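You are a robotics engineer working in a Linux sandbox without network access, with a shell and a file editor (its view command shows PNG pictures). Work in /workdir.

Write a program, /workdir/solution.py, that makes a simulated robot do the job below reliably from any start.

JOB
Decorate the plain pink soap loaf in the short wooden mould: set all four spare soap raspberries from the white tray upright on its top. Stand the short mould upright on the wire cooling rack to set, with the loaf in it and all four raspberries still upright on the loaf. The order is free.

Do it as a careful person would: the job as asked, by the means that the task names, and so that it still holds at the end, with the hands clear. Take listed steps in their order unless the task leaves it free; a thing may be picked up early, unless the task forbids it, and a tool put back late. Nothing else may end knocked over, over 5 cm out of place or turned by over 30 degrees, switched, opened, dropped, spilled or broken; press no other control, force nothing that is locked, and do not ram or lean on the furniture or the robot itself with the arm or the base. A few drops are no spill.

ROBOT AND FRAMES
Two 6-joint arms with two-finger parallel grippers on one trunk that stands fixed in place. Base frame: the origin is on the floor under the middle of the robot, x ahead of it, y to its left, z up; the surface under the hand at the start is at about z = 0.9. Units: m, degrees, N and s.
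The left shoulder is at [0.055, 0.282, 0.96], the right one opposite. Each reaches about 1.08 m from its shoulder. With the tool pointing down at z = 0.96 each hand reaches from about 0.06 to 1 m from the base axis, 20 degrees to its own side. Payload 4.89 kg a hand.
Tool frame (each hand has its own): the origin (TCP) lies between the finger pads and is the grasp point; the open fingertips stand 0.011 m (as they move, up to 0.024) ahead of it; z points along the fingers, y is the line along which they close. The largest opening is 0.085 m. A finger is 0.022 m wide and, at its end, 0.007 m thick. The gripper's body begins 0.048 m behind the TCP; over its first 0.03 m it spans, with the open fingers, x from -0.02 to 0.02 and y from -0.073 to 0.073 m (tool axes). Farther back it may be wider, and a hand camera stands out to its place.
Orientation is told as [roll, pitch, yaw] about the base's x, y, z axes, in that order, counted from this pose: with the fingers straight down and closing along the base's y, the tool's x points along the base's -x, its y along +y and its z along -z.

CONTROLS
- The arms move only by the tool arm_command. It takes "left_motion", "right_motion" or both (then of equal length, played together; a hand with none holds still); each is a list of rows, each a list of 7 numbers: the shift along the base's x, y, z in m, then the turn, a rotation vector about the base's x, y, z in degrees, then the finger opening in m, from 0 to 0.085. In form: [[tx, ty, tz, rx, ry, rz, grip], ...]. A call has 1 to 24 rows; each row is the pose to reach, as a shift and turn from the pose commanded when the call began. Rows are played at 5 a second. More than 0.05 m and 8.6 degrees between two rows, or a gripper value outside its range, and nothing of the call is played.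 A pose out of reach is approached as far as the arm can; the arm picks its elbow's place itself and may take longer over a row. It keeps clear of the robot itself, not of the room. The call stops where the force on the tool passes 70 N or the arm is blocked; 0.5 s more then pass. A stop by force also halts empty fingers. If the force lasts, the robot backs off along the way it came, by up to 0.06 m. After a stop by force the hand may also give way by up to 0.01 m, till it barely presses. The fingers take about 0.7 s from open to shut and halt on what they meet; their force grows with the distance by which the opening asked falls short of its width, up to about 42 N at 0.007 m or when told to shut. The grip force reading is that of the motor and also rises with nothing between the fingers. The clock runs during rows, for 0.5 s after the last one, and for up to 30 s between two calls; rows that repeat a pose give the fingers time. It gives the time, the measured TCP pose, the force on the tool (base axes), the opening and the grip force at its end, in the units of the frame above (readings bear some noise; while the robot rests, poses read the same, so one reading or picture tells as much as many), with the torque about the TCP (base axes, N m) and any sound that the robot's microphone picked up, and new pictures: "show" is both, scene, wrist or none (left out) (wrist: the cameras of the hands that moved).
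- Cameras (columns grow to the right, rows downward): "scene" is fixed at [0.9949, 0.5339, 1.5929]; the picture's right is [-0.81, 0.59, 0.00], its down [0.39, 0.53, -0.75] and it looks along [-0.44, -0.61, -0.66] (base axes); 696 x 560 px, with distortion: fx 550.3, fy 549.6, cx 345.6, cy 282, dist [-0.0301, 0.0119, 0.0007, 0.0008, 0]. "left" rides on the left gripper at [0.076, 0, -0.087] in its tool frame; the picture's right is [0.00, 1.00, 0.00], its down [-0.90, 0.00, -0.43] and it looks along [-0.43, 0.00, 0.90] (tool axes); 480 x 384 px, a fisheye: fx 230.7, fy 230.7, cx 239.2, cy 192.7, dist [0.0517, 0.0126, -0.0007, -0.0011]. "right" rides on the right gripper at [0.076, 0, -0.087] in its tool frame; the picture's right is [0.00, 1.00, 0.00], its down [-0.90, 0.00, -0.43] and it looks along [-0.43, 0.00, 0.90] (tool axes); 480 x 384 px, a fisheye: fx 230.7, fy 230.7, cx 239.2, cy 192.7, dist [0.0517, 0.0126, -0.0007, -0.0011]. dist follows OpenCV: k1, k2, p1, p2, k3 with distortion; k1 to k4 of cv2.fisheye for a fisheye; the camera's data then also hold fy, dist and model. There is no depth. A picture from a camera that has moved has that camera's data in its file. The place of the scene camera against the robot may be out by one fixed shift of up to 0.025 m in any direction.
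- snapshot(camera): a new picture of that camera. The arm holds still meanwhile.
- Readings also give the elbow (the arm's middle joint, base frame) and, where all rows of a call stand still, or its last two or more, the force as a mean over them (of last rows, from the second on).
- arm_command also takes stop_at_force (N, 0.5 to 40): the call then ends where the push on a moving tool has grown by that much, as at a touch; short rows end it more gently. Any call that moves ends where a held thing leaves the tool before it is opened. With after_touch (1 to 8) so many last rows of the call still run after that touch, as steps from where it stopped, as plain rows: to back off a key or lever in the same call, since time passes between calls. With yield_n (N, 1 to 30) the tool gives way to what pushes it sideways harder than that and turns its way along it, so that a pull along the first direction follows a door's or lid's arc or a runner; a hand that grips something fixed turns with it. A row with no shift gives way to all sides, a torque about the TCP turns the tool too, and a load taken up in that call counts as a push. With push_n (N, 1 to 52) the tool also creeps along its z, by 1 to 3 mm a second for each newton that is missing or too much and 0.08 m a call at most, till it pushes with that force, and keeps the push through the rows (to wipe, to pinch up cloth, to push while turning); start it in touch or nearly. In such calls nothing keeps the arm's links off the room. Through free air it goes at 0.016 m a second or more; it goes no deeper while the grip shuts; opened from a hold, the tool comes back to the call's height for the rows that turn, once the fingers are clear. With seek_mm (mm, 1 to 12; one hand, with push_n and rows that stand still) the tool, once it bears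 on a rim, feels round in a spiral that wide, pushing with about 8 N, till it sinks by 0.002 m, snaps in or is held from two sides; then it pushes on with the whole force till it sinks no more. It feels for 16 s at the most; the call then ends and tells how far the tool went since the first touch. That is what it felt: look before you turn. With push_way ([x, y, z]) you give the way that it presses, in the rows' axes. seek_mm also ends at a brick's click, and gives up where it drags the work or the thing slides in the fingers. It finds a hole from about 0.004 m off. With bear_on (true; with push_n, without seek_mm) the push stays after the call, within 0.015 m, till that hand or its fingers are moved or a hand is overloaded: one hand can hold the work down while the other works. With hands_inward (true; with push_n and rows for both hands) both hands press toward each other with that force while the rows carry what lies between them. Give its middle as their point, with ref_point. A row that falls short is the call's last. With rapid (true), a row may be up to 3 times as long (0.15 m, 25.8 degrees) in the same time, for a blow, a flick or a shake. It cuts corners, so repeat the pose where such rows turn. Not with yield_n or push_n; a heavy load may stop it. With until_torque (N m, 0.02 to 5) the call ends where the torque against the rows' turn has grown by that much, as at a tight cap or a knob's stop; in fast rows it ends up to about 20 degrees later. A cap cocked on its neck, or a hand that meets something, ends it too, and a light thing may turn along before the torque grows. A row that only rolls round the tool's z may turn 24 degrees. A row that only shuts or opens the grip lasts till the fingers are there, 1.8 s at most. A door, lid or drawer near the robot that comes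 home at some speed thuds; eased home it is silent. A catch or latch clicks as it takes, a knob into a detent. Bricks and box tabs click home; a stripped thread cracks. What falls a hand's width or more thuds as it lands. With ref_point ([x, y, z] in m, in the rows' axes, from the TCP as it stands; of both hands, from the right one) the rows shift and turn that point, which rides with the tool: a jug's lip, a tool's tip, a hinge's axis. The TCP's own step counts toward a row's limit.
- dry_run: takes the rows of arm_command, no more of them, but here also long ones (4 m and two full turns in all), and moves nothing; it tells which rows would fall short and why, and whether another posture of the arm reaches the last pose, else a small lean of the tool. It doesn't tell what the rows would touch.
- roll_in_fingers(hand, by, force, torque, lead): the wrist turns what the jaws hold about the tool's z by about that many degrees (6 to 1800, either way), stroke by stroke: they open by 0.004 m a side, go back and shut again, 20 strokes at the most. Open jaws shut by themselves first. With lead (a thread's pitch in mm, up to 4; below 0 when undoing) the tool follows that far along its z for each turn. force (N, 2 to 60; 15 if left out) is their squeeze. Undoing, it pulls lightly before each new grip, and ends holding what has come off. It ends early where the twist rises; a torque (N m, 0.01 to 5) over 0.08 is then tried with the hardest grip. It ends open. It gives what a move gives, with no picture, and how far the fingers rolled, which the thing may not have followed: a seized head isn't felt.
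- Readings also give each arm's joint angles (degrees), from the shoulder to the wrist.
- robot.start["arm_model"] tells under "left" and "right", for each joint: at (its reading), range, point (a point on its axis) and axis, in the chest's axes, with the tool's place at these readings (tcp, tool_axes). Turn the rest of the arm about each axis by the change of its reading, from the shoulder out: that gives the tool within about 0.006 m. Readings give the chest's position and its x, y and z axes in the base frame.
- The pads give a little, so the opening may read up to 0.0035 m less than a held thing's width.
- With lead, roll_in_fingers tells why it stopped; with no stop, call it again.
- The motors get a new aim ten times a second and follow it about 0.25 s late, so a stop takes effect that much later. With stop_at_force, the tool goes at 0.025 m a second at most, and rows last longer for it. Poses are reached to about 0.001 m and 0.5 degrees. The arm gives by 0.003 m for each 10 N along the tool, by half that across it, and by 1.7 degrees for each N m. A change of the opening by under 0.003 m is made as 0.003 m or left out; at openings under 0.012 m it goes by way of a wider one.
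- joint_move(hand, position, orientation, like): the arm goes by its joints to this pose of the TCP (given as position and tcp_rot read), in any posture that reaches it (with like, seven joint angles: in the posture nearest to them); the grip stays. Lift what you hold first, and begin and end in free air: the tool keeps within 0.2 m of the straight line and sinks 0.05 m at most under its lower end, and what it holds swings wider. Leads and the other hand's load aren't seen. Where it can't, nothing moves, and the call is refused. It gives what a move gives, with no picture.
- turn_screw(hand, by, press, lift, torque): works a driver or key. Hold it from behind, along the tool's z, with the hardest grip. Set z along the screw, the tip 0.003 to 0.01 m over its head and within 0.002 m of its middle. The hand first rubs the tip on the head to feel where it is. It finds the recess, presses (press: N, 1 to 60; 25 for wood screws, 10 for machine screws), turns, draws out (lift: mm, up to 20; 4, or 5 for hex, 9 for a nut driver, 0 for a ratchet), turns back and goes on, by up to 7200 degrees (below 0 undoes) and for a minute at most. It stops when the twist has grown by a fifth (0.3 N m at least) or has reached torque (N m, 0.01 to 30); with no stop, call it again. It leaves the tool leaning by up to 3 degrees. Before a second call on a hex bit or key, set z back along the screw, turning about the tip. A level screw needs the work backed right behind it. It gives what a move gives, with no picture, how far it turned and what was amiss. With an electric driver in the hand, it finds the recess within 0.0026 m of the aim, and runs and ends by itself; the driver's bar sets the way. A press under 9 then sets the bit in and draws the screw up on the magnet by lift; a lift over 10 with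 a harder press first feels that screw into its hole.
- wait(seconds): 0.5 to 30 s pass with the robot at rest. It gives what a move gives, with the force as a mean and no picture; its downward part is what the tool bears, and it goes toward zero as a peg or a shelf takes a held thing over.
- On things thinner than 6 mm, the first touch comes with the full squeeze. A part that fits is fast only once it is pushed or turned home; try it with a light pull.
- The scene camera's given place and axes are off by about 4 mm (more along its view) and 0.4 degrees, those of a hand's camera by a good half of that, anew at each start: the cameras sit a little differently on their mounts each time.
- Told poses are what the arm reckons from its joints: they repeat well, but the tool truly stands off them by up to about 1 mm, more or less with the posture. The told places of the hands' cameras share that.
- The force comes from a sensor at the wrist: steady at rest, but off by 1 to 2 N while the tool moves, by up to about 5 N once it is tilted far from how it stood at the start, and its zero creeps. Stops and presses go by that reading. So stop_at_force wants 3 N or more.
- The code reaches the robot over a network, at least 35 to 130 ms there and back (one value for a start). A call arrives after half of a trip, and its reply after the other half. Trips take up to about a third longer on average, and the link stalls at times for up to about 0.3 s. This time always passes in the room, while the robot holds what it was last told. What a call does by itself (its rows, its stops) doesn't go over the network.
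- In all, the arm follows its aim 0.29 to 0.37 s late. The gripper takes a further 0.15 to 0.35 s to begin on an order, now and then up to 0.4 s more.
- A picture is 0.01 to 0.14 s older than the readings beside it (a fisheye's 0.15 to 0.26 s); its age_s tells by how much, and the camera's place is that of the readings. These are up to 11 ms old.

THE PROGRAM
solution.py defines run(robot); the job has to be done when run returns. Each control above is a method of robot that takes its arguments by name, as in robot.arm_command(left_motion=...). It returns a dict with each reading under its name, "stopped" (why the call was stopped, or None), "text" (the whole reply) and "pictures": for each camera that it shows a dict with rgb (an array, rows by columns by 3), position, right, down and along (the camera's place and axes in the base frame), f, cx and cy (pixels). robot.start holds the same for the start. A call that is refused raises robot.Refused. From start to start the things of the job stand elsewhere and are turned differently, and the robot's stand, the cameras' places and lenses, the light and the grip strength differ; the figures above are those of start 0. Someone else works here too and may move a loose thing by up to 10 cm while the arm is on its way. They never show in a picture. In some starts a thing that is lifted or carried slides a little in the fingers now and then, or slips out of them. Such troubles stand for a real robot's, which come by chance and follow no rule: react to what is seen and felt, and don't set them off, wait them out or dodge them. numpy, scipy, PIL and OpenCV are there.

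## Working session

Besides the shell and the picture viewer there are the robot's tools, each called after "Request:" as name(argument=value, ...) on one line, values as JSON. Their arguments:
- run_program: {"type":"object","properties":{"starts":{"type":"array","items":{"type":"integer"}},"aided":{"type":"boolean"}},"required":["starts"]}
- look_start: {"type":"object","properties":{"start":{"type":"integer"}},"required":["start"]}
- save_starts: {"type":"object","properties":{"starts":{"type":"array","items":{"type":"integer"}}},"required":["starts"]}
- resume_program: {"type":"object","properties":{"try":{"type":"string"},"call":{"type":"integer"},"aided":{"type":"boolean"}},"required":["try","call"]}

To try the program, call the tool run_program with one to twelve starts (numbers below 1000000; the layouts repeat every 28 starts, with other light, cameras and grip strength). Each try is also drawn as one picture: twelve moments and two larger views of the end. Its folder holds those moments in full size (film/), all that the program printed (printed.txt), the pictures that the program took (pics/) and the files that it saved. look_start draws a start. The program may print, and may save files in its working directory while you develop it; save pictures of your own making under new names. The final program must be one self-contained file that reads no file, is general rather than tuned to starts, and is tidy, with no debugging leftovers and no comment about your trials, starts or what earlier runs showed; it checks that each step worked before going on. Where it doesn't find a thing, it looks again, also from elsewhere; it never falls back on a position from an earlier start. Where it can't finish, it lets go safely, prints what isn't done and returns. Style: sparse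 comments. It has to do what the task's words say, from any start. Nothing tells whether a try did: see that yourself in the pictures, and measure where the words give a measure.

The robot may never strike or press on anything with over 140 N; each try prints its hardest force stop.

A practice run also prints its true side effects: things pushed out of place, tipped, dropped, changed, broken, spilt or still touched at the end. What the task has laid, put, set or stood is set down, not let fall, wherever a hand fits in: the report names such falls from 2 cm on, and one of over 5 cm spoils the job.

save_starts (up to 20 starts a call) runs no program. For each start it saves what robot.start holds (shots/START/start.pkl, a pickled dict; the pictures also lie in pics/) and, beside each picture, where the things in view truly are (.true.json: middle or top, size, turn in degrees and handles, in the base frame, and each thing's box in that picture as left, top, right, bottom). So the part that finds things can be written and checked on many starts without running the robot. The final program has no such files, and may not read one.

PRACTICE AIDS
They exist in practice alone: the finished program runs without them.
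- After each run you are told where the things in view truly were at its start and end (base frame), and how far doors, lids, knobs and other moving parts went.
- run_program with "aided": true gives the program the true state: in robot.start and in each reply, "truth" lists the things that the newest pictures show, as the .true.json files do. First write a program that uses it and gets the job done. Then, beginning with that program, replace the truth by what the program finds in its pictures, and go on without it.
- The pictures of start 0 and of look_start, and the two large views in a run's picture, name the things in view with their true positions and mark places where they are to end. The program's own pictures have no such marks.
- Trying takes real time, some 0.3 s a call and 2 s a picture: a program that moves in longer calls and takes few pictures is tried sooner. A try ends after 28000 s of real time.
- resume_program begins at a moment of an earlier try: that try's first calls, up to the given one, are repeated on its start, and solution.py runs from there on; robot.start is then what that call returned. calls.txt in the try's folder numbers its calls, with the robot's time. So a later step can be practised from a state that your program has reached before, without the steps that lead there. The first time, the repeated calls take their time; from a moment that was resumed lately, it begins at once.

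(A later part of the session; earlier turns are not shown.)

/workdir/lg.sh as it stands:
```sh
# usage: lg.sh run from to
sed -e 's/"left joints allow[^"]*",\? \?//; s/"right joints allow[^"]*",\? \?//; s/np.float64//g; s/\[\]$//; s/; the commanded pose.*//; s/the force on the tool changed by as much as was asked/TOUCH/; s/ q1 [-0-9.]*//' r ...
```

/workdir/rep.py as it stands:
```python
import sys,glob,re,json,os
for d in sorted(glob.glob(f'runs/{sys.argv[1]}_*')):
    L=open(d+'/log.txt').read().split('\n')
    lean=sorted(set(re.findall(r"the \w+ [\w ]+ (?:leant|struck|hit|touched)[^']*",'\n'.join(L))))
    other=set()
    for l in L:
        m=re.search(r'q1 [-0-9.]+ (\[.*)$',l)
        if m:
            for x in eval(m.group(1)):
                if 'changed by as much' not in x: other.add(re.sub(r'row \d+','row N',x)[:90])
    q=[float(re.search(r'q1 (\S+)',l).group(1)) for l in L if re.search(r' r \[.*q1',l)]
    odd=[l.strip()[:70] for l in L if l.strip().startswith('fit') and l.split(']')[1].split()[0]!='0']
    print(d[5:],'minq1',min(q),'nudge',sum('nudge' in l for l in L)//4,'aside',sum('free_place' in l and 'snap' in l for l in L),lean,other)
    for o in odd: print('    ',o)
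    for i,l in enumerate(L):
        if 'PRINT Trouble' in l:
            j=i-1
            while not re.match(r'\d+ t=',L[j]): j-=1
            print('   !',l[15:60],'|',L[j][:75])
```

Request:
run_program(starts=[222,273,252,241,249,250])

```text
start 222: the program ran to its end; ended at 301 s after 163 calls; force stops 0; side effects: none; picture: runs/027_start222/film.png
truly, at the start (base frame, m): spare soap raspberry middle [0.613, 0.137, 0.91], turned -20.0 degrees; top of the plain soap loaf top [0.9, 0.171, 0.956], turned 4.0 degrees; spare soap raspberry middle [0.635, 0.093, 0.91], turned 54.0 degrees; spare soap raspberry middle [0.737, 0.18, 0.91], turned -123.0 degrees; spare soap raspberry middle [0.717, 0.108, 0.91], turned -177.0 degrees; short soap mould middle [0.9, 0.171, 0.931], turned 4.0 degrees; drying rack top [0.45, -0.109, 0.918], turned -90.0 degrees; cooling rack middle [0.45, -0.109, 0.909], turned -90.0 degrees; lifting ribbon middle [0.74, -0.276, 0.924], its own corners [[0.767, -0.32, 0.979], [0.8, -0.293, 0.979], [0.676, -0.221, 0.9], [0.658, -0.259, 0.9]], 74% lying open; soap raspberry middle [0.768, -0.337, 0.984], turned -51.0 degrees; soap raspberry middle [0.809, -0.299, 0.984], turned -51.0 degrees; soap raspberry middle [0.799, -0.347, 0.985], turned -51.0 degrees; soap raspberry middle [0.819, -0.326, 0.983], turned -51.0 degrees; leaf nozzle middle [0.719, -0.383, 0.91], turned 67.0 degrees; soap raspberry middle [0.806, -0.383, 0.984], turned -51.0 degrees; soap raspberry middle [0.826, -0.365, 0.983], turned -51.0 degrees
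truly, at the end (base frame, m): spare soap raspberry middle [0.426, -0.11, 0.983], turned -22.0 degrees; top of the plain soap loaf top [0.446, -0.11, 0.974], turned 0.0 degrees; spare soap raspberry middle [0.501, -0.11, 0.983], turned -23.0 degrees; spare soap raspberry middle [0.464, -0.11, 0.983], turned 157.0 degrees; spare soap raspberry middle [0.39, -0.11, 0.983], turned 156.0 degrees; short soap mould middle [0.446, -0.11, 0.949], turned 0.0 degrees; embed tray middle [0.68, 0.131, 0.905], turned -90.0 degrees
truly, parts that move: alcohol spray trigger turns from 0 (shut) to 20 (open) degrees: -0 at the start, -0 to -0 on the way, -0 at the end; top left unit drawer slides from 0 (shut) to 475 (open) mm: 0 at the start, 0 to 0 on the way, 0 at the end
Done: the mould stands on the rack with four raspberries upright on the loaf.

start 273: the program ran to its end; ended at 350 s after 175 calls; force stops 0; side effects: none; picture: runs/027_start273/film.png
truly, at the start (base frame, m): spare soap raspberry middle [0.705, 0.097, 0.91], turned -160.0 degrees; top of the plain soap loaf top [0.902, 0.13, 0.956], turned 4.0 degrees; spare soap raspberry middle [0.615, 0.047, 0.91], turned 8.0 degrees; spare soap raspberry middle [0.664, 0.053, 0.91], turned -97.0 degrees; spare soap raspberry middle [0.744, 0.075, 0.91], turned 100.0 degrees; short soap mould middle [0.902, 0.13, 0.931], turned 4.0 degrees; drying rack top [0.362, -0.271, 0.918], turned -77.0 degrees; soap raspberry middle [0.718, -0.337, 0.984], turned -51.0 degrees; cooling rack middle [0.362, -0.271, 0.909], turned -77.0 degrees; lifting ribbon middle [0.69, -0.276, 0.924], its own corners [[0.717, -0.321, 0.979], [0.75, -0.294, 0.979], [0.626, -0.221, 0.9], [0.608, -0.26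, 0.9]], 74% lying open; soap raspberry middle [0.759, -0.299, 0.984], turned -51.0 degrees; soap raspberry middle [0.749, -0.347, 0.985], turned -51.0 degrees; soap raspberry middle [0.769, -0.326, 0.983], turned -51.0 degrees; soap raspberry middle [0.756, -0.384, 0.984], turned -51.0 degrees; soap raspberry middle [0.776, -0.365, 0.983], turned -51.0 degrees; leaf nozzle middle [0.669, -0.383, 0.91], turned 67.0 degrees
truly, at the end (base frame, m): spare soap raspberry middle [0.314, -0.298, 0.983], turned 176.0 degrees; top of the plain soap loaf top [0.365, -0.274, 0.974], turned 21.0 degrees; spare soap raspberry middle [0.383, -0.269, 0.983], turned -1.0 degrees; spare soap raspberry middle [0.349, -0.282, 0.983], turned -149.0 degrees; spare soap raspberry middle [0.418, -0.254, 0.983], turned 124.0 degrees; short soap mould middle [0.365, -0.275, 0.949], turned 21.0 degrees; drying rack top [0.362, -0.271, 0.918], turned -77.0 degrees; embed tray middle [0.682, 0.09, 0.905], turned -90.0 degrees; plain soap loaf middle [0.365, -0.274, 0.951], turned 21.0 degrees; soap raspberry middle [0.718, -0.337, 0.984], turned -51.0 degrees
truly, parts that move: alcohol spray trigger turns from 0 (shut) to 20 (open) degrees: -0 at the start, -0 to -0 on the way, -0 at the end; top left unit drawer slides from 0 (shut) to 475 (open) mm: 0 at the start, 0 to 0 on the way, 0 at the end
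Trouble: the raspberry has moved
Done: the mould stands on the rack with four raspberries upright on the loaf.

start 252: the program ran to its end; ended at 356 s after 171 calls; force stops 0; side effects: none; picture: runs/027_start252/film.png
truly, at the start (base frame, m): spare soap raspberry middle [0.617, 0.139, 0.91], turned 44.0 degrees; top of the plain soap loaf top [0.905, 0.18, 0.956], turned 4.0 degrees; spare soap raspberry middle [0.673, 0.178, 0.91], turned -120.0 degrees; spare soap raspberry middle [0.733, 0.17, 0.91], turned 157.0 degrees; spare soap raspberry middle [0.699, 0.091, 0.91], turned -77.0 degrees; short soap mould middle [0.905, 0.18, 0.931], turned 4.0 degrees; drying rack top [0.353, -0.288, 0.918], turned -97.0 degrees; lifting ribbon middle [0.69, -0.226, 0.924], its own corners [[0.717, -0.27, 0.979], [0.75, -0.243, 0.979], [0.626, -0.171, 0.9], [0.608, -0.209, 0.9]], 74% lying open; soap raspberry middle [0.718, -0.287, 0.984], turned -51.0 degrees; soap raspberry middle [0.759, -0.249, 0.984], turned -51.0 degrees; soap raspberry middle [0.749, -0.297, 0.985], turned -51.0 degrees; soap raspberry middle [0.769, -0.276, 0.983], turned -51.0 degrees; soap raspberry middle [0.756, -0.333, 0.984], turned -51.0 degrees; soap raspberry middle [0.797, -0.291, 0.986], turned -51.0 degrees; soap raspberry middle [0.776, -0.315, 0.983], turned -51.0 degrees; leaf nozzle middle [0.669, -0.333, 0.91], turned 67.0 degrees
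truly, at the end (base frame, m): spare soap raspberry middle [0.382, -0.209, 0.983], turned 59.0 degrees; top of the plain soap loaf top [0.364, -0.214, 0.974], turned 15.0 degrees; spare soap raspberry middle [0.343, -0.219, 0.983], turned -8.0 degrees; spare soap raspberry middle [0.417, -0.199, 0.983], turned 127.0 degrees; spare soap raspberry middle [0.307, -0.226, 0.983], turned -97.0 degrees; short soap mould middle [0.364, -0.214, 0.949], turned 15.0 degrees; drying rack top [0.353, -0.288, 0.918], turned -97.0 degrees; embed tray middle [0.685, 0.14, 0.905], turned -90.0 degrees
truly, parts that move: alcohol spray trigger turns from 0 (shut) to 20 (open) degrees: -0 at the start, -0 to -0 on the way, -0 at the end; top left unit drawer slides from 0 (shut) to 475 (open) mm: 0 at the start, 0 to 0 on the way, 0 at the end
Done: the mould stands on the rack with four raspberries upright on the loaf.

start 241: the program ran to its end; ended at 307 s after 161 calls; force stops 0; side effects: none; picture: runs/027_start241/film.png
truly, at the start (base frame, m): spare soap raspberry middle [0.544, 0.042, 0.91], turned 58.0 degrees; top of the plain soap loaf top [0.798, 0.13, 0.956], turned 4.0 degrees; spare soap raspberry middle [0.583, 0.096, 0.91], turned -19.0 degrees; spare soap raspberry middle [0.588, 0.134, 0.91], turned 73.0 degrees; spare soap raspberry middle [0.643, 0.128, 0.91], turned 73.0 degrees; short soap mould middle [0.798, 0.13, 0.931], turned 4.0 degrees; drying rack top [0.348, -0.15, 0.918], turned -90.0 degrees; lifting ribbon middle [0.69, -0.276, 0.924], its own corners [[0.717, -0.32, 0.979], [0.75, -0.293, 0.979], [0.626, -0.221, 0.9], [0.608, -0.259, 0.9]], 74% lying open; cooling rack middle [0.348, -0.15, 0.909],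 turned -90.0 degrees; soap raspberry middle [0.718, -0.337, 0.984], turned -51.0 degrees; soap raspberry middle [0.759, -0.299, 0.984], turned -51.0 degrees; embed tray middle [0.578, 0.09, 0.905], turned -90.0 degrees; soap raspberry middle [0.769, -0.326, 0.983], turned -51.0 degrees; soap raspberry middle [0.749, -0.347, 0.985], turned -51.0 degrees; soap raspberry middle [0.797, -0.341, 0.986], turned -51.0 degrees; soap raspberry middle [0.756, -0.383, 0.984], turned -51.0 degrees
truly, at the end (base frame, m): spare soap raspberry middle [0.341, -0.146, 0.983], turned -21.0 degrees; top of the plain soap loaf top [0.358, -0.146, 0.974], turned 0.0 degrees; spare soap raspberry middle [0.303, -0.149, 0.983], turned -48.0 degrees; spare soap raspberry middle [0.416, -0.146, 0.983], turned 156.0 degrees; spare soap raspberry middle [0.375, -0.145, 0.983], turned 69.0 degrees; short soap mould middle [0.358, -0.146, 0.949], turned 0.0 degrees; drying rack top [0.348, -0.15, 0.918], turned -90.0 degrees; embed tray middle [0.578, 0.09, 0.905], turned -90.0 degrees; soap raspberry middle [0.718, -0.337, 0.984], turned -51.0 degrees
truly, parts that move: alcohol spray trigger turns from 0 (shut) to 20 (open) degrees: -0 at the start, -0 to -0 on the way, -0 at the end; top left unit drawer slides from 0 (shut) to 475 (open) mm: 0 at the start, 0 to 0 on the way, 0 at the end; second left unit drawer slides from 0 (shut) to 475 (open) mm: 0 at the start, 0 to 0 on the way, 0 at the end
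Done: the mould stands on the rack with four raspberries upright on the loaf.

start 249: the program ran to its end; ended at 297 s after 161 calls; force stops 0; side effects: none; picture: runs/027_start249/film.png
truly, at the start (base frame, m): spare soap raspberry middle [0.645, 0.105, 0.91], turned 105.0 degrees; top of the plain soap loaf top [0.796, 0.13, 0.956], turned 4.0 degrees; spare soap raspberry middle [0.506, 0.059, 0.91], turned -25.0 degrees; spare soap raspberry middle [0.549, 0.087, 0.91], turned -95.0 degrees; spare soap raspberry middle [0.561, 0.042, 0.91], turned 3.0 degrees; short soap mould middle [0.796, 0.13, 0.931], turned 4.0 degrees; drying rack top [0.346, -0.15, 0.918], turned -90.0 degrees; soap raspberry middle [0.718, -0.337, 0.984], turned -51.0 degrees; lifting ribbon middle [0.69, -0.276, 0.924], its own corners [[0.717, -0.321, 0.979], [0.75, -0.294, 0.979], [0.626, -0.221, 0.9], [0.608, -0.26, 0.9]], 74% lying open; cooling rack middle [0.346, -0.15, 0.909], turned -90.0 degrees; soap raspberry middle [0.759, -0.299, 0.984], turned -51.0 degrees; soap raspberry middle [0.749, -0.347, 0.985], turned -51.0 degrees; soap raspberry middle [0.769, -0.326, 0.983], turned -51.0 degrees; leaf nozzle middle [0.669, -0.383, 0.91], turned 67.0 degrees; soap raspberry middle [0.756, -0.384, 0.984], turned -51.0 degrees; soap raspberry middle [0.776, -0.365, 0.983], turned -51.0 degrees
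truly, at the end (base frame, m): spare soap raspberry middle [0.294, -0.143, 0.983], turned 67.0 degrees; top of the plain soap loaf top [0.351, -0.146, 0.974], turned 0.0 degrees; spare soap raspberry middle [0.369, -0.145, 0.983], turned -23.0 degrees; spare soap raspberry middle [0.407, -0.144, 0.983], turned -124.0 degrees; spare soap raspberry middle [0.331, -0.145, 0.983], turned -87.0 degrees; short soap mould middle [0.351, -0.146, 0.949], turned 0.0 degrees; drying rack top [0.346, -0.15, 0.918], turned -90.0 degrees; embed tray middle [0.576, 0.09, 0.905], turned -90.0 degrees; soap raspberry middle [0.718, -0.337, 0.984], turned -51.0 degrees
truly, parts that move: alcohol spray trigger turns from 0 (shut) to 20 (open) degrees: -0 at the start, -0 to -0 on the way, -0 at the end; top left unit drawer slides from 0 (shut) to 475 (open) mm: 0 at the start, 0 to 0 on the way, 0 at the end; second left unit drawer slides from 0 (shut) to 475 (open) mm: 0 at the start, 0 to 0 on the way, 0 at the end
Done: the mould stands on the rack with four raspberries upright on the loaf.

start 250: the program ran to its end; ended at 316 s after 161 calls; force stops 0; side effects: none; picture: runs/027_start250/film.png
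truly, at the start (base frame, m): spare soap raspberry middle [0.613, 0.137, 0.91], turned -20.0 degrees; top of the plain soap loaf top [0.9, 0.171, 0.956], turned 4.0 degrees; spare soap raspberry middle [0.635, 0.093, 0.91], turned 54.0 degrees; spare soap raspberry middle [0.737, 0.18, 0.91], turned -123.0 degrees; spare soap raspberry middle [0.717, 0.108, 0.91], turned -177.0 degrees; short soap mould middle [0.9, 0.171, 0.931], turned 4.0 degrees; drying rack top [0.45, -0.109, 0.918], turned -90.0 degrees; cooling rack middle [0.45, -0.109, 0.909], turned -90.0 degrees; embed tray middle [0.68, 0.131, 0.905], turned -90.0 degrees; lifting ribbon middle [0.74, -0.276, 0.924], its own corners [[0.767, -0.32, 0.979], [0.8, -0.293, 0.979], [0.676, -0.221, 0.9], [0.658, -0.259, 0.9]], 74% lying open; soap raspberry middle [0.768, -0.337, 0.984], turned -51.0 degrees; soap raspberry middle [0.809, -0.299, 0.984], turned -51.0 degrees; soap raspberry middle [0.799, -0.347, 0.985], turned -51.0 degrees
truly, at the end (base frame, m): spare soap raspberry middle [0.435, -0.109, 0.983], turned -24.0 degrees; top of the plain soap loaf top [0.454, -0.11, 0.974], turned 0.0 degrees; spare soap raspberry middle [0.511, -0.109, 0.983], turned 145.0 degrees; spare soap raspberry middle [0.473, -0.11, 0.983], turned -22.0 degrees; spare soap raspberry middle [0.396, -0.109, 0.983], turned 157.0 degrees; short soap mould middle [0.454, -0.11, 0.949], turned 0.0 degrees; embed tray middle [0.68, 0.131, 0.905], turned -90.0 degrees
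truly, parts that move: alcohol spray trigger turns from 0 (shut) to 20 (open) degrees: -0 at the start, -0 to -0 on the way, -0 at the end; top left unit drawer slides from 0 (shut) to 475 (open) mm: 0 at the start, 0 to 0 on the way, 0 at the end
Done: the mould stands on the rack with four raspberries upright on the loaf.
```

```bash
cd /workdir && for s in 222 273; do echo == $s; grep "move_mould\|set_mould" runs/027_start$s/log.txt | grep -v "come_beside\|dry" | sed -e 's/"left joints allow[^"]*",\? \?//; s/"right joints allow[^"]*",\? \?//; s/ q1 .*//; s/<step<_run_code//' | cut -c1-150; done; for s in 252 241 249 250; do echo == $s;  grep "move<set_mould" runs/027_start$s/log.txt | sed -e 's/.* F //; s/ w .*//' | tr '\n' ' '; echo; done; python rep.py 027
```

```text
== 222
13 t=19.5 move<move_mould<step l [0.8831, 0.2348, 0.9435] [-14.4, 44.0, 84.0] F [-1.5, 8.8, 0.5] w 0.0855
13 t=19.5 move<move_mould<step r [0.8925, 0.1049, 0.9436] [13.7, 43.9, -76.5] F [1.4, -7.8, 1.6] w 0.0855
14 t=20.6 move<move_mould<step l [0.8839, 0.2347, 0.9434] [-14.4, 43.8, 84.0] F [0.0, 20.1, -0.6] w 0.0855
14 t=20.6 move<move_mould<step r [0.8935, 0.1049, 0.9438] [13.6, 43.7, -76.5] F [-1.4, -20.7, 1.8] w 0.0855
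15 t=21.7 move<move_mould<step l [0.8843, 0.2347, 0.9434] [-14.4, 43.7, 84.1] F [-0.6, 22.9, -0.2] w 0.0855
15 t=21.7 move<move_mould<step r [0.8939, 0.1049, 0.9438] [13.6, 43.7, -76.5] F [-1.2, -23.1, 0.8] w 0.0855
16 snap left look<move_mould<step
17 t=24.1 move_mould l [0.8839, 0.2342, 0.9861] [-14.0, 43.7, 84.3] F [-0.9, 22.5, -3.7] w 0.0855
17 t=24.1 move_mould r [0.8939, 0.105, 0.9854] [13.3, 43.5, -76.9] F [1.5, -22.1, -3.5] w 0.0855
18 t=29.6 move_mould l [0.5952, 0.2341, 0.9872] [-14.2, 43.6, 84.3] F [-2.1, 29.8, -3.5] w 0.0861
18 t=29.6 move_mould r [0.6062, 0.105, 0.9853] [13.2, 43.4, -77.3] F [3.0, -29.5, -3.8] w 0.0855
19 t=32.1 move_mould l [0.5415, 0.234, 0.9879] [-14.1, 43.6, 84.4] F [-1.7, 32.7, -3.9] w 0.0865
19 t=32.1 move_mould r [0.5526, 0.1052, 0.9866] [13.2, 43.5, -77.3] F [2.2, -32.3, -3.7] w 0.0855
20 t=37.7 move_mould l [0.4416, -0.0234, 0.9861] [-13.8, 43.3, 81.4] F [1.4, 34.3, -0.2] w 0.0865
20 t=37.7 move_mould r [0.4423, -0.1523, 0.9875] [14.1, 43.7, -80.4] F [0.0, -34.0, 1.6] w 0.0865
21 t=39.6 move_mould l [0.4331, -0.0455, 0.9856] [-13.6, 43.4, 81.3] F [0.0, 34.0, 0.5] w 0.0865
21 t=39.6 move_mould r [0.4328, -0.1743, 0.9878] [14.0, 43.7, -80.7] F [0.7, -32.3, 1.4] w 0.0865
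22 snap left look<move_mould<step
23 t=41.6 move_mould l [0.4327, -0.0459, 0.9674] [-14.4, 43.5, 80.3] F [0.1, 32.1, 0.0] w 0.0865
23 t=41.6 move_mould r [0.4329, -0.1747, 0.9684] [14.2, 43.7, -80.3] F [1.8, -31.7, 1.5] w 0.0865
24 snap left look<move_mould<step
25 t=42.8 move<set_mould_down<move_mould l [0.4329, -0.046, 0.9663] [-14.8, 43.5, 79.7] F [-0.2, 31.0, 0.1] w 0.0865
25 t=42.8 move<set_mould_down<move_mould r [0.4329, -0.1749, 0.9663] [14.6, 43.6, -80.0] F [1.6, -32.0, 1.3] w 0.0865
26 t=43.9 move<set_mould_down<move_mould l [0.4326, -0.0462, 0.9641] [-14.8, 43.4, 79.3] F [-0.5, 33.4, 0.2] w 0.0868
26 t=43.9 move<set_mould_down<move_mould r [0.4334, -0.1748, 0.9648] [14.9, 43.5, -79.4] F [1.3, -33.5, 1.5] w 0.0868
27 t=45.0 move<set_mould_down<move_mould l [0.4321, -0.0463, 0.9621] [-14.8, 43.4, 79.2] F [-0.7, 32.0, 0.2] w 0.0871
27 t=45.0 move<set_mould_down<move_mould r [0.4327, -0.1746, 0.963] [14.9, 43.5, -79.2] F [1.4, -31.0, 1.7] w 0.0868
28 t=46.1 move<set_mould_down<move_mould l [0.4319, -0.0464, 0.9609] [-14.5, 43.6, 79.3] F [-1.6, 30.4, 1.6] w 0.0871
28 t=46.1 move<set_mould_down<move_mould r [0.4324, -0.1744, 0.9617] [14.7, 43.8, -79.3] F [-1.5, -29.8, 4.5] w 0.0871
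29 t=47.2 move<set_mould_down<move_mould l [0.4319, -0.0464, 0.9601] [-14.3, 43.8, 79.5] F [-3.2, 29.8, 4.6] w 0.0874
29 t=47.2 move<set_mould_down<move_mould r [0.4319, -0.1743, 0.9611] [14.4, 44.0, -79.6] F [-2.8, -30.2, 6.9] w 0.0871
30 t=48.7 move<leave_mould<set_mould_down l [0.432, -0.0251, 0.9596] [-14.6, 43.6, 79.4] F [0.5, -0.3, -0.1] w 0.0851
30 t=48.7 move<leave_mould<set_mould_down r [0.4318, -0.1956, 0.9611] [14.3, 44.3, -80.1] F [-0.1, 0.5, 1.1] w 0.0851
31 t=49.8 move<leave_mould<set_mould_down l [0.4323, -0.0222, 0.96] [-14.6, 43.6, 79.4] F [-0.6, -0.2, -0.1] w 0.0851
31 t=49.8 move<leave_mould<set_mould_down r [0.4319, -0.1994, 0.9614] [14.3, 44.3, -79.6] F [0.3, 0.6, 1.2] w 0.0851
32 t=51.7 move<leave_mould<set_mould_down l [0.4318, -0.022, 1.0705] [-14.6, 43.5, 79.4] F [0.2, 0.2, -0.5] w 0.0851
32 t=51.7 move<leave_mould<set_mould_down r [0.4318, -0.1998, 1.0713] [14.4, 44.1, -79.8] F [-0.1, 0.5, 1.3] w 0.0851
== 273
13 t=19.5 move<move_mould<step l [0.8865, 0.1909, 0.9433] [-13.6, 44.0, 84.8] F [-1.6, 11.8, -1.4] w 0.0855
13 t=19.5 move<move_mould<step r [0.8958, 0.061, 0.943] [14.1, 44.3, -75.8] F [0.1, -8.2, 1.3] w 0.0853
14 t=20.7 move<move_mould<step l [0.8877, 0.1906, 0.9432] [-13.9, 44.2, 84.7] F [-1.9, 21.5, -2.0] w 0.0855
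14 t=20.7 move<move_mould<step r [0.8971, 0.061, 0.9432] [14.0, 43.8, -75.8] F [-1.2, -19.6, 1.5] w 0.0855
15 t=21.8 move<move_mould<step l [0.8877, 0.1904, 0.9432] [-13.9, 44.1, 84.8] F [-0.9, 25.0, -1.8] w 0.0855
15 t=21.8 move<move_mould<step r [0.8973, 0.061, 0.9432] [14.1, 43.8, -75.8] F [0.3, -22.8, 1.6] w 0.0855
16 snap left look<move_mould<step
17 t=24.3 move_mould l [0.8873, 0.1906, 0.9856] [-13.7, 44.0, 85.0] F [-0.9, 24.5, -4.5] w 0.0855
17 t=24.3 move_mould r [0.8975, 0.0613, 0.9845] [13.6, 43.6, -76.2] F [0.6, -22.8, -3.4] w 0.0855
18 t=29.8 move_mould l [0.5985, 0.1897, 0.9871] [-14.1, 43.9, 84.6] F [-2.9, 32.4, -4.5] w 0.086
18 t=29.8 move_mould r [0.6086, 0.0608, 0.986] [13.5, 43.4, -76.7] F [2.7, -31.6, -3.2] w 0.0855
19 t=33.3 move_mould l [0.4835, 0.1899, 0.9873] [-14.0, 43.8, 84.6] F [-3.3, 36.6, -4.3] w 0.086
19 t=33.3 move_mould r [0.4933, 0.0611, 0.9865] [13.4, 43.4, -76.8] F [3.0, -34.9, -2.8] w 0.0855
20 t=38.8 move_mould l [0.3802, -0.083, 0.985] [-13.7, 43.7, 97.2] F [-7.6, 32.7, -4.6] w 0.0865
20 t=38.8 move_mould r [0.4156, -0.2067, 0.9887] [14.1, 43.4, -64.2] F [6.8, -30.9, 2.4] w 0.0865
21 t=42.7 move_mould l [0.3299, -0.219, 0.9847] [-13.8, 43.6, 102.5] F [-11.1, 29.3, 0.5] w 0.0865
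21 t=42.7 move_mould r [0.3779, -0.3384, 0.9894] [14.0, 43.3, -58.3] F [10.9, -27.7, 0.9] w 0.0865
22 snap left look<move_mould<step
23 t=44.8 move_mould l [0.3295, -0.219, 0.9652] [-13.9, 43.6, 102.4] F [-10.6, 28.8, 0.4] w 0.0865
23 t=44.8 move_mould r [0.3779, -0.3383, 0.9692] [14.1, 43.3, -58.2] F [10.8, -28.3, 1.9] w 0.0865
24 snap left look<move_mould<step
25 t=46.0 move<set_mould_down<move_mould l [0.3294, -0.2188, 0.9641] [-14.4, 43.7, 101.8] F [-11.6, 28.6, 0.4] w 0.0865
25 t=46.0 move<set_mould_down<move_mould r [0.378, -0.3381, 0.9675] [14.3, 43.2, -58.0] F [11.1, -27.6, 1.5] w 0.0865
26 t=47.1 move<set_mould_down<move_mould l [0.3296, -0.219, 0.9629] [-14.5, 43.8, 101.5] F [-10.9, 28.6, 0.2] w 0.0865
26 t=47.1 move<set_mould_down<move_mould r [0.3782, -0.338, 0.9657] [14.7, 43.2, -57.6] F [9.8, -28.7, 1.7] w 0.0867
27 t=48.3 move<set_mould_down<move_mould l [0.3294, -0.219, 0.9612] [-14.4, 43.8, 101.4] F [-12.0, 28.6, 0.3] w 0.0867
27 t=48.3 move<set_mould_down<move_mould r [0.3783, -0.3381, 0.9637] [15.1, 43.1, -57.2] F [11.2, -26.5, 1.6] w 0.0867
28 t=49.4 move<set_mould_down<move_mould l [0.3291, -0.2194, 0.9604] [-14.3, 43.9, 101.6] F [-11.3, 27.4, 1.0] w 0.0867
28 t=49.4 move<set_mould_down<move_mould r [0.3783, -0.3381, 0.9632] [15.2, 43.1, -57.1] F [8.9, -28.3, 3.9] w 0.0867
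29 t=50.5 move<set_mould_down<move_mould l [0.3291, -0.2195, 0.9601] [-14.1, 44.2, 101.7] F [-12.6, 26.0, 4.2] w 0.0867
29 t=50.5 move<set_mould_down<move_mould r [0.3775, -0.3384, 0.9624] [14.6, 43.5, -57.7] F [7.9, -25.5, 8.2] w 0.0872
30 t=51.8 move<leave_mould<set_mould_down l [0.3223, -0.2013, 0.9596] [-13.9, 44.5, 102.3] F [-0.2, 1.3, 0.1] w 0.0853
30 t=51.8 move<leave_mould<set_mould_down r [0.3852, -0.356, 0.9618] [14.8, 43.6, -57.6] F [-1.1, 0.3, 1.3] w 0.0853
31 t=52.9 move<leave_mould<set_mould_down l [0.3196, -0.196, 0.9604] [-13.9, 44.4, 101.8] F [-0.2, 0.8, -0.2] w 0.0853
31 t=52.9 move<leave_mould<set_mould_down r [0.3868, -0.3618, 0.962] [14.8, 43.6, -57.6] F [-0.8, 0.5, 1.8] w 0.0853
32 t=54.8 move<leave_mould<set_mould_down l [0.3201, -0.1966, 1.07] [-14.3, 44.1, 101.5] F [-0.6, 0.8, -0.8] w 0.0853
32 t=54.8 move<leave_mould<set_mould_down r [0.3864, -0.3617, 1.0725] [14.8, 43.6, -57.6] F [-0.9, 0.5, 1.3] w 0.0853
== 252
[-8.4, 29.3, -4.2] [9.0, -29.4, -1.8] [-8.9, 28.8, -2.3] [10.0, -30.1, -0.7] [-8.5, 29.0, -0.1] [10.0, -31.5, 1.8] [-9.5, 27.0, 3.5] [9.5, -30.5, 2.7] [-11.4, 28.9, 6.8] [9.2, -29.7, 6.0] 
== 241
[0.2, 30.7, -2.9] [-0.5, -28.0, -5.2] [-1.4, 30.7, -2.9] [1.1, -27.3, -4.7] [-0.7, 31.1, 0.2] [-0.5, -28.5, -4.8] [-0.6, 29.1, 5.8] [1.5, -27.0, -1.5] [-0.7, 29.8, 9.9] [-1.5, -29.3, 4.6] 
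== 249
[0.3, 30.7, -4.2] [-1.0, -30.8, -4.5] [-0.2, 30.6, -2.0] [-0.3, -29.9, -4.1] [0.3, 28.2, 0.0] [-1.6, -28.8, -3.0] [0.2, 30.0, 1.0] [-2.1, -29.7, 1.6] [-1.6, 29.2, 5.5] [-2.8, -29.4, 5.8] 
== 250
[-4.3, 30.1, -3.2] [3.2, -29.6, -3.8] [-4.4, 30.4, -2.3] [2.9, -29.9, -3.3] [-5.0, 32.3, 0.6] [3.3, -31.6, -2.5] [-5.4, 31.7, 3.4] [3.1, -32.1, 2.2] [-4.3, 32.7, 7.3] [1.3, -32.5, 7.2] 
027_start222 minq1 -17.8 nudge 0 aside 0 [] {'stopped in row N (left hand): the held thing left the tool; the commanded pose is now the '}
027_start241 minq1 -28.1 nudge 0 aside 0 [] set()
027_start249 minq1 -28.3 nudge 0 aside 0 [] {'stopped in row N (right hand): the held thing left the tool; the commanded pose is now the'}
     fit 1 [0.5049 0.0586 0.9105] 105 236
027_start250 minq1 -17.7 nudge 0 aside 0 [] set()
027_start252 minq1 -33.2 nudge 0 aside 0 [] set()
027_start273 minq1 -37.9 nudge 0 aside 0 [] {'stopped in row N (left hand): the held thing left the tool; the commanded pose is now the '}
   ! the raspberry has moved | 135 t=266.9 move<travel<hover l [0.6138, 0.0451, 0.9659] [0.0, 0.0, -60.2] 
```

```bash
cd /workdir && cat per.py mot.py job.py > solution.py && python -c "import solution" && cp solution.py bak/final_v2.py && tail -3 solution.py
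```

```text
    else:
        print(f"Not done: the mould is {'' if job.mould_on_rack() else 'not '}on the rack, "
              f"and {4 - job.placed} of the four raspberries are not upright on the loaf.")
```

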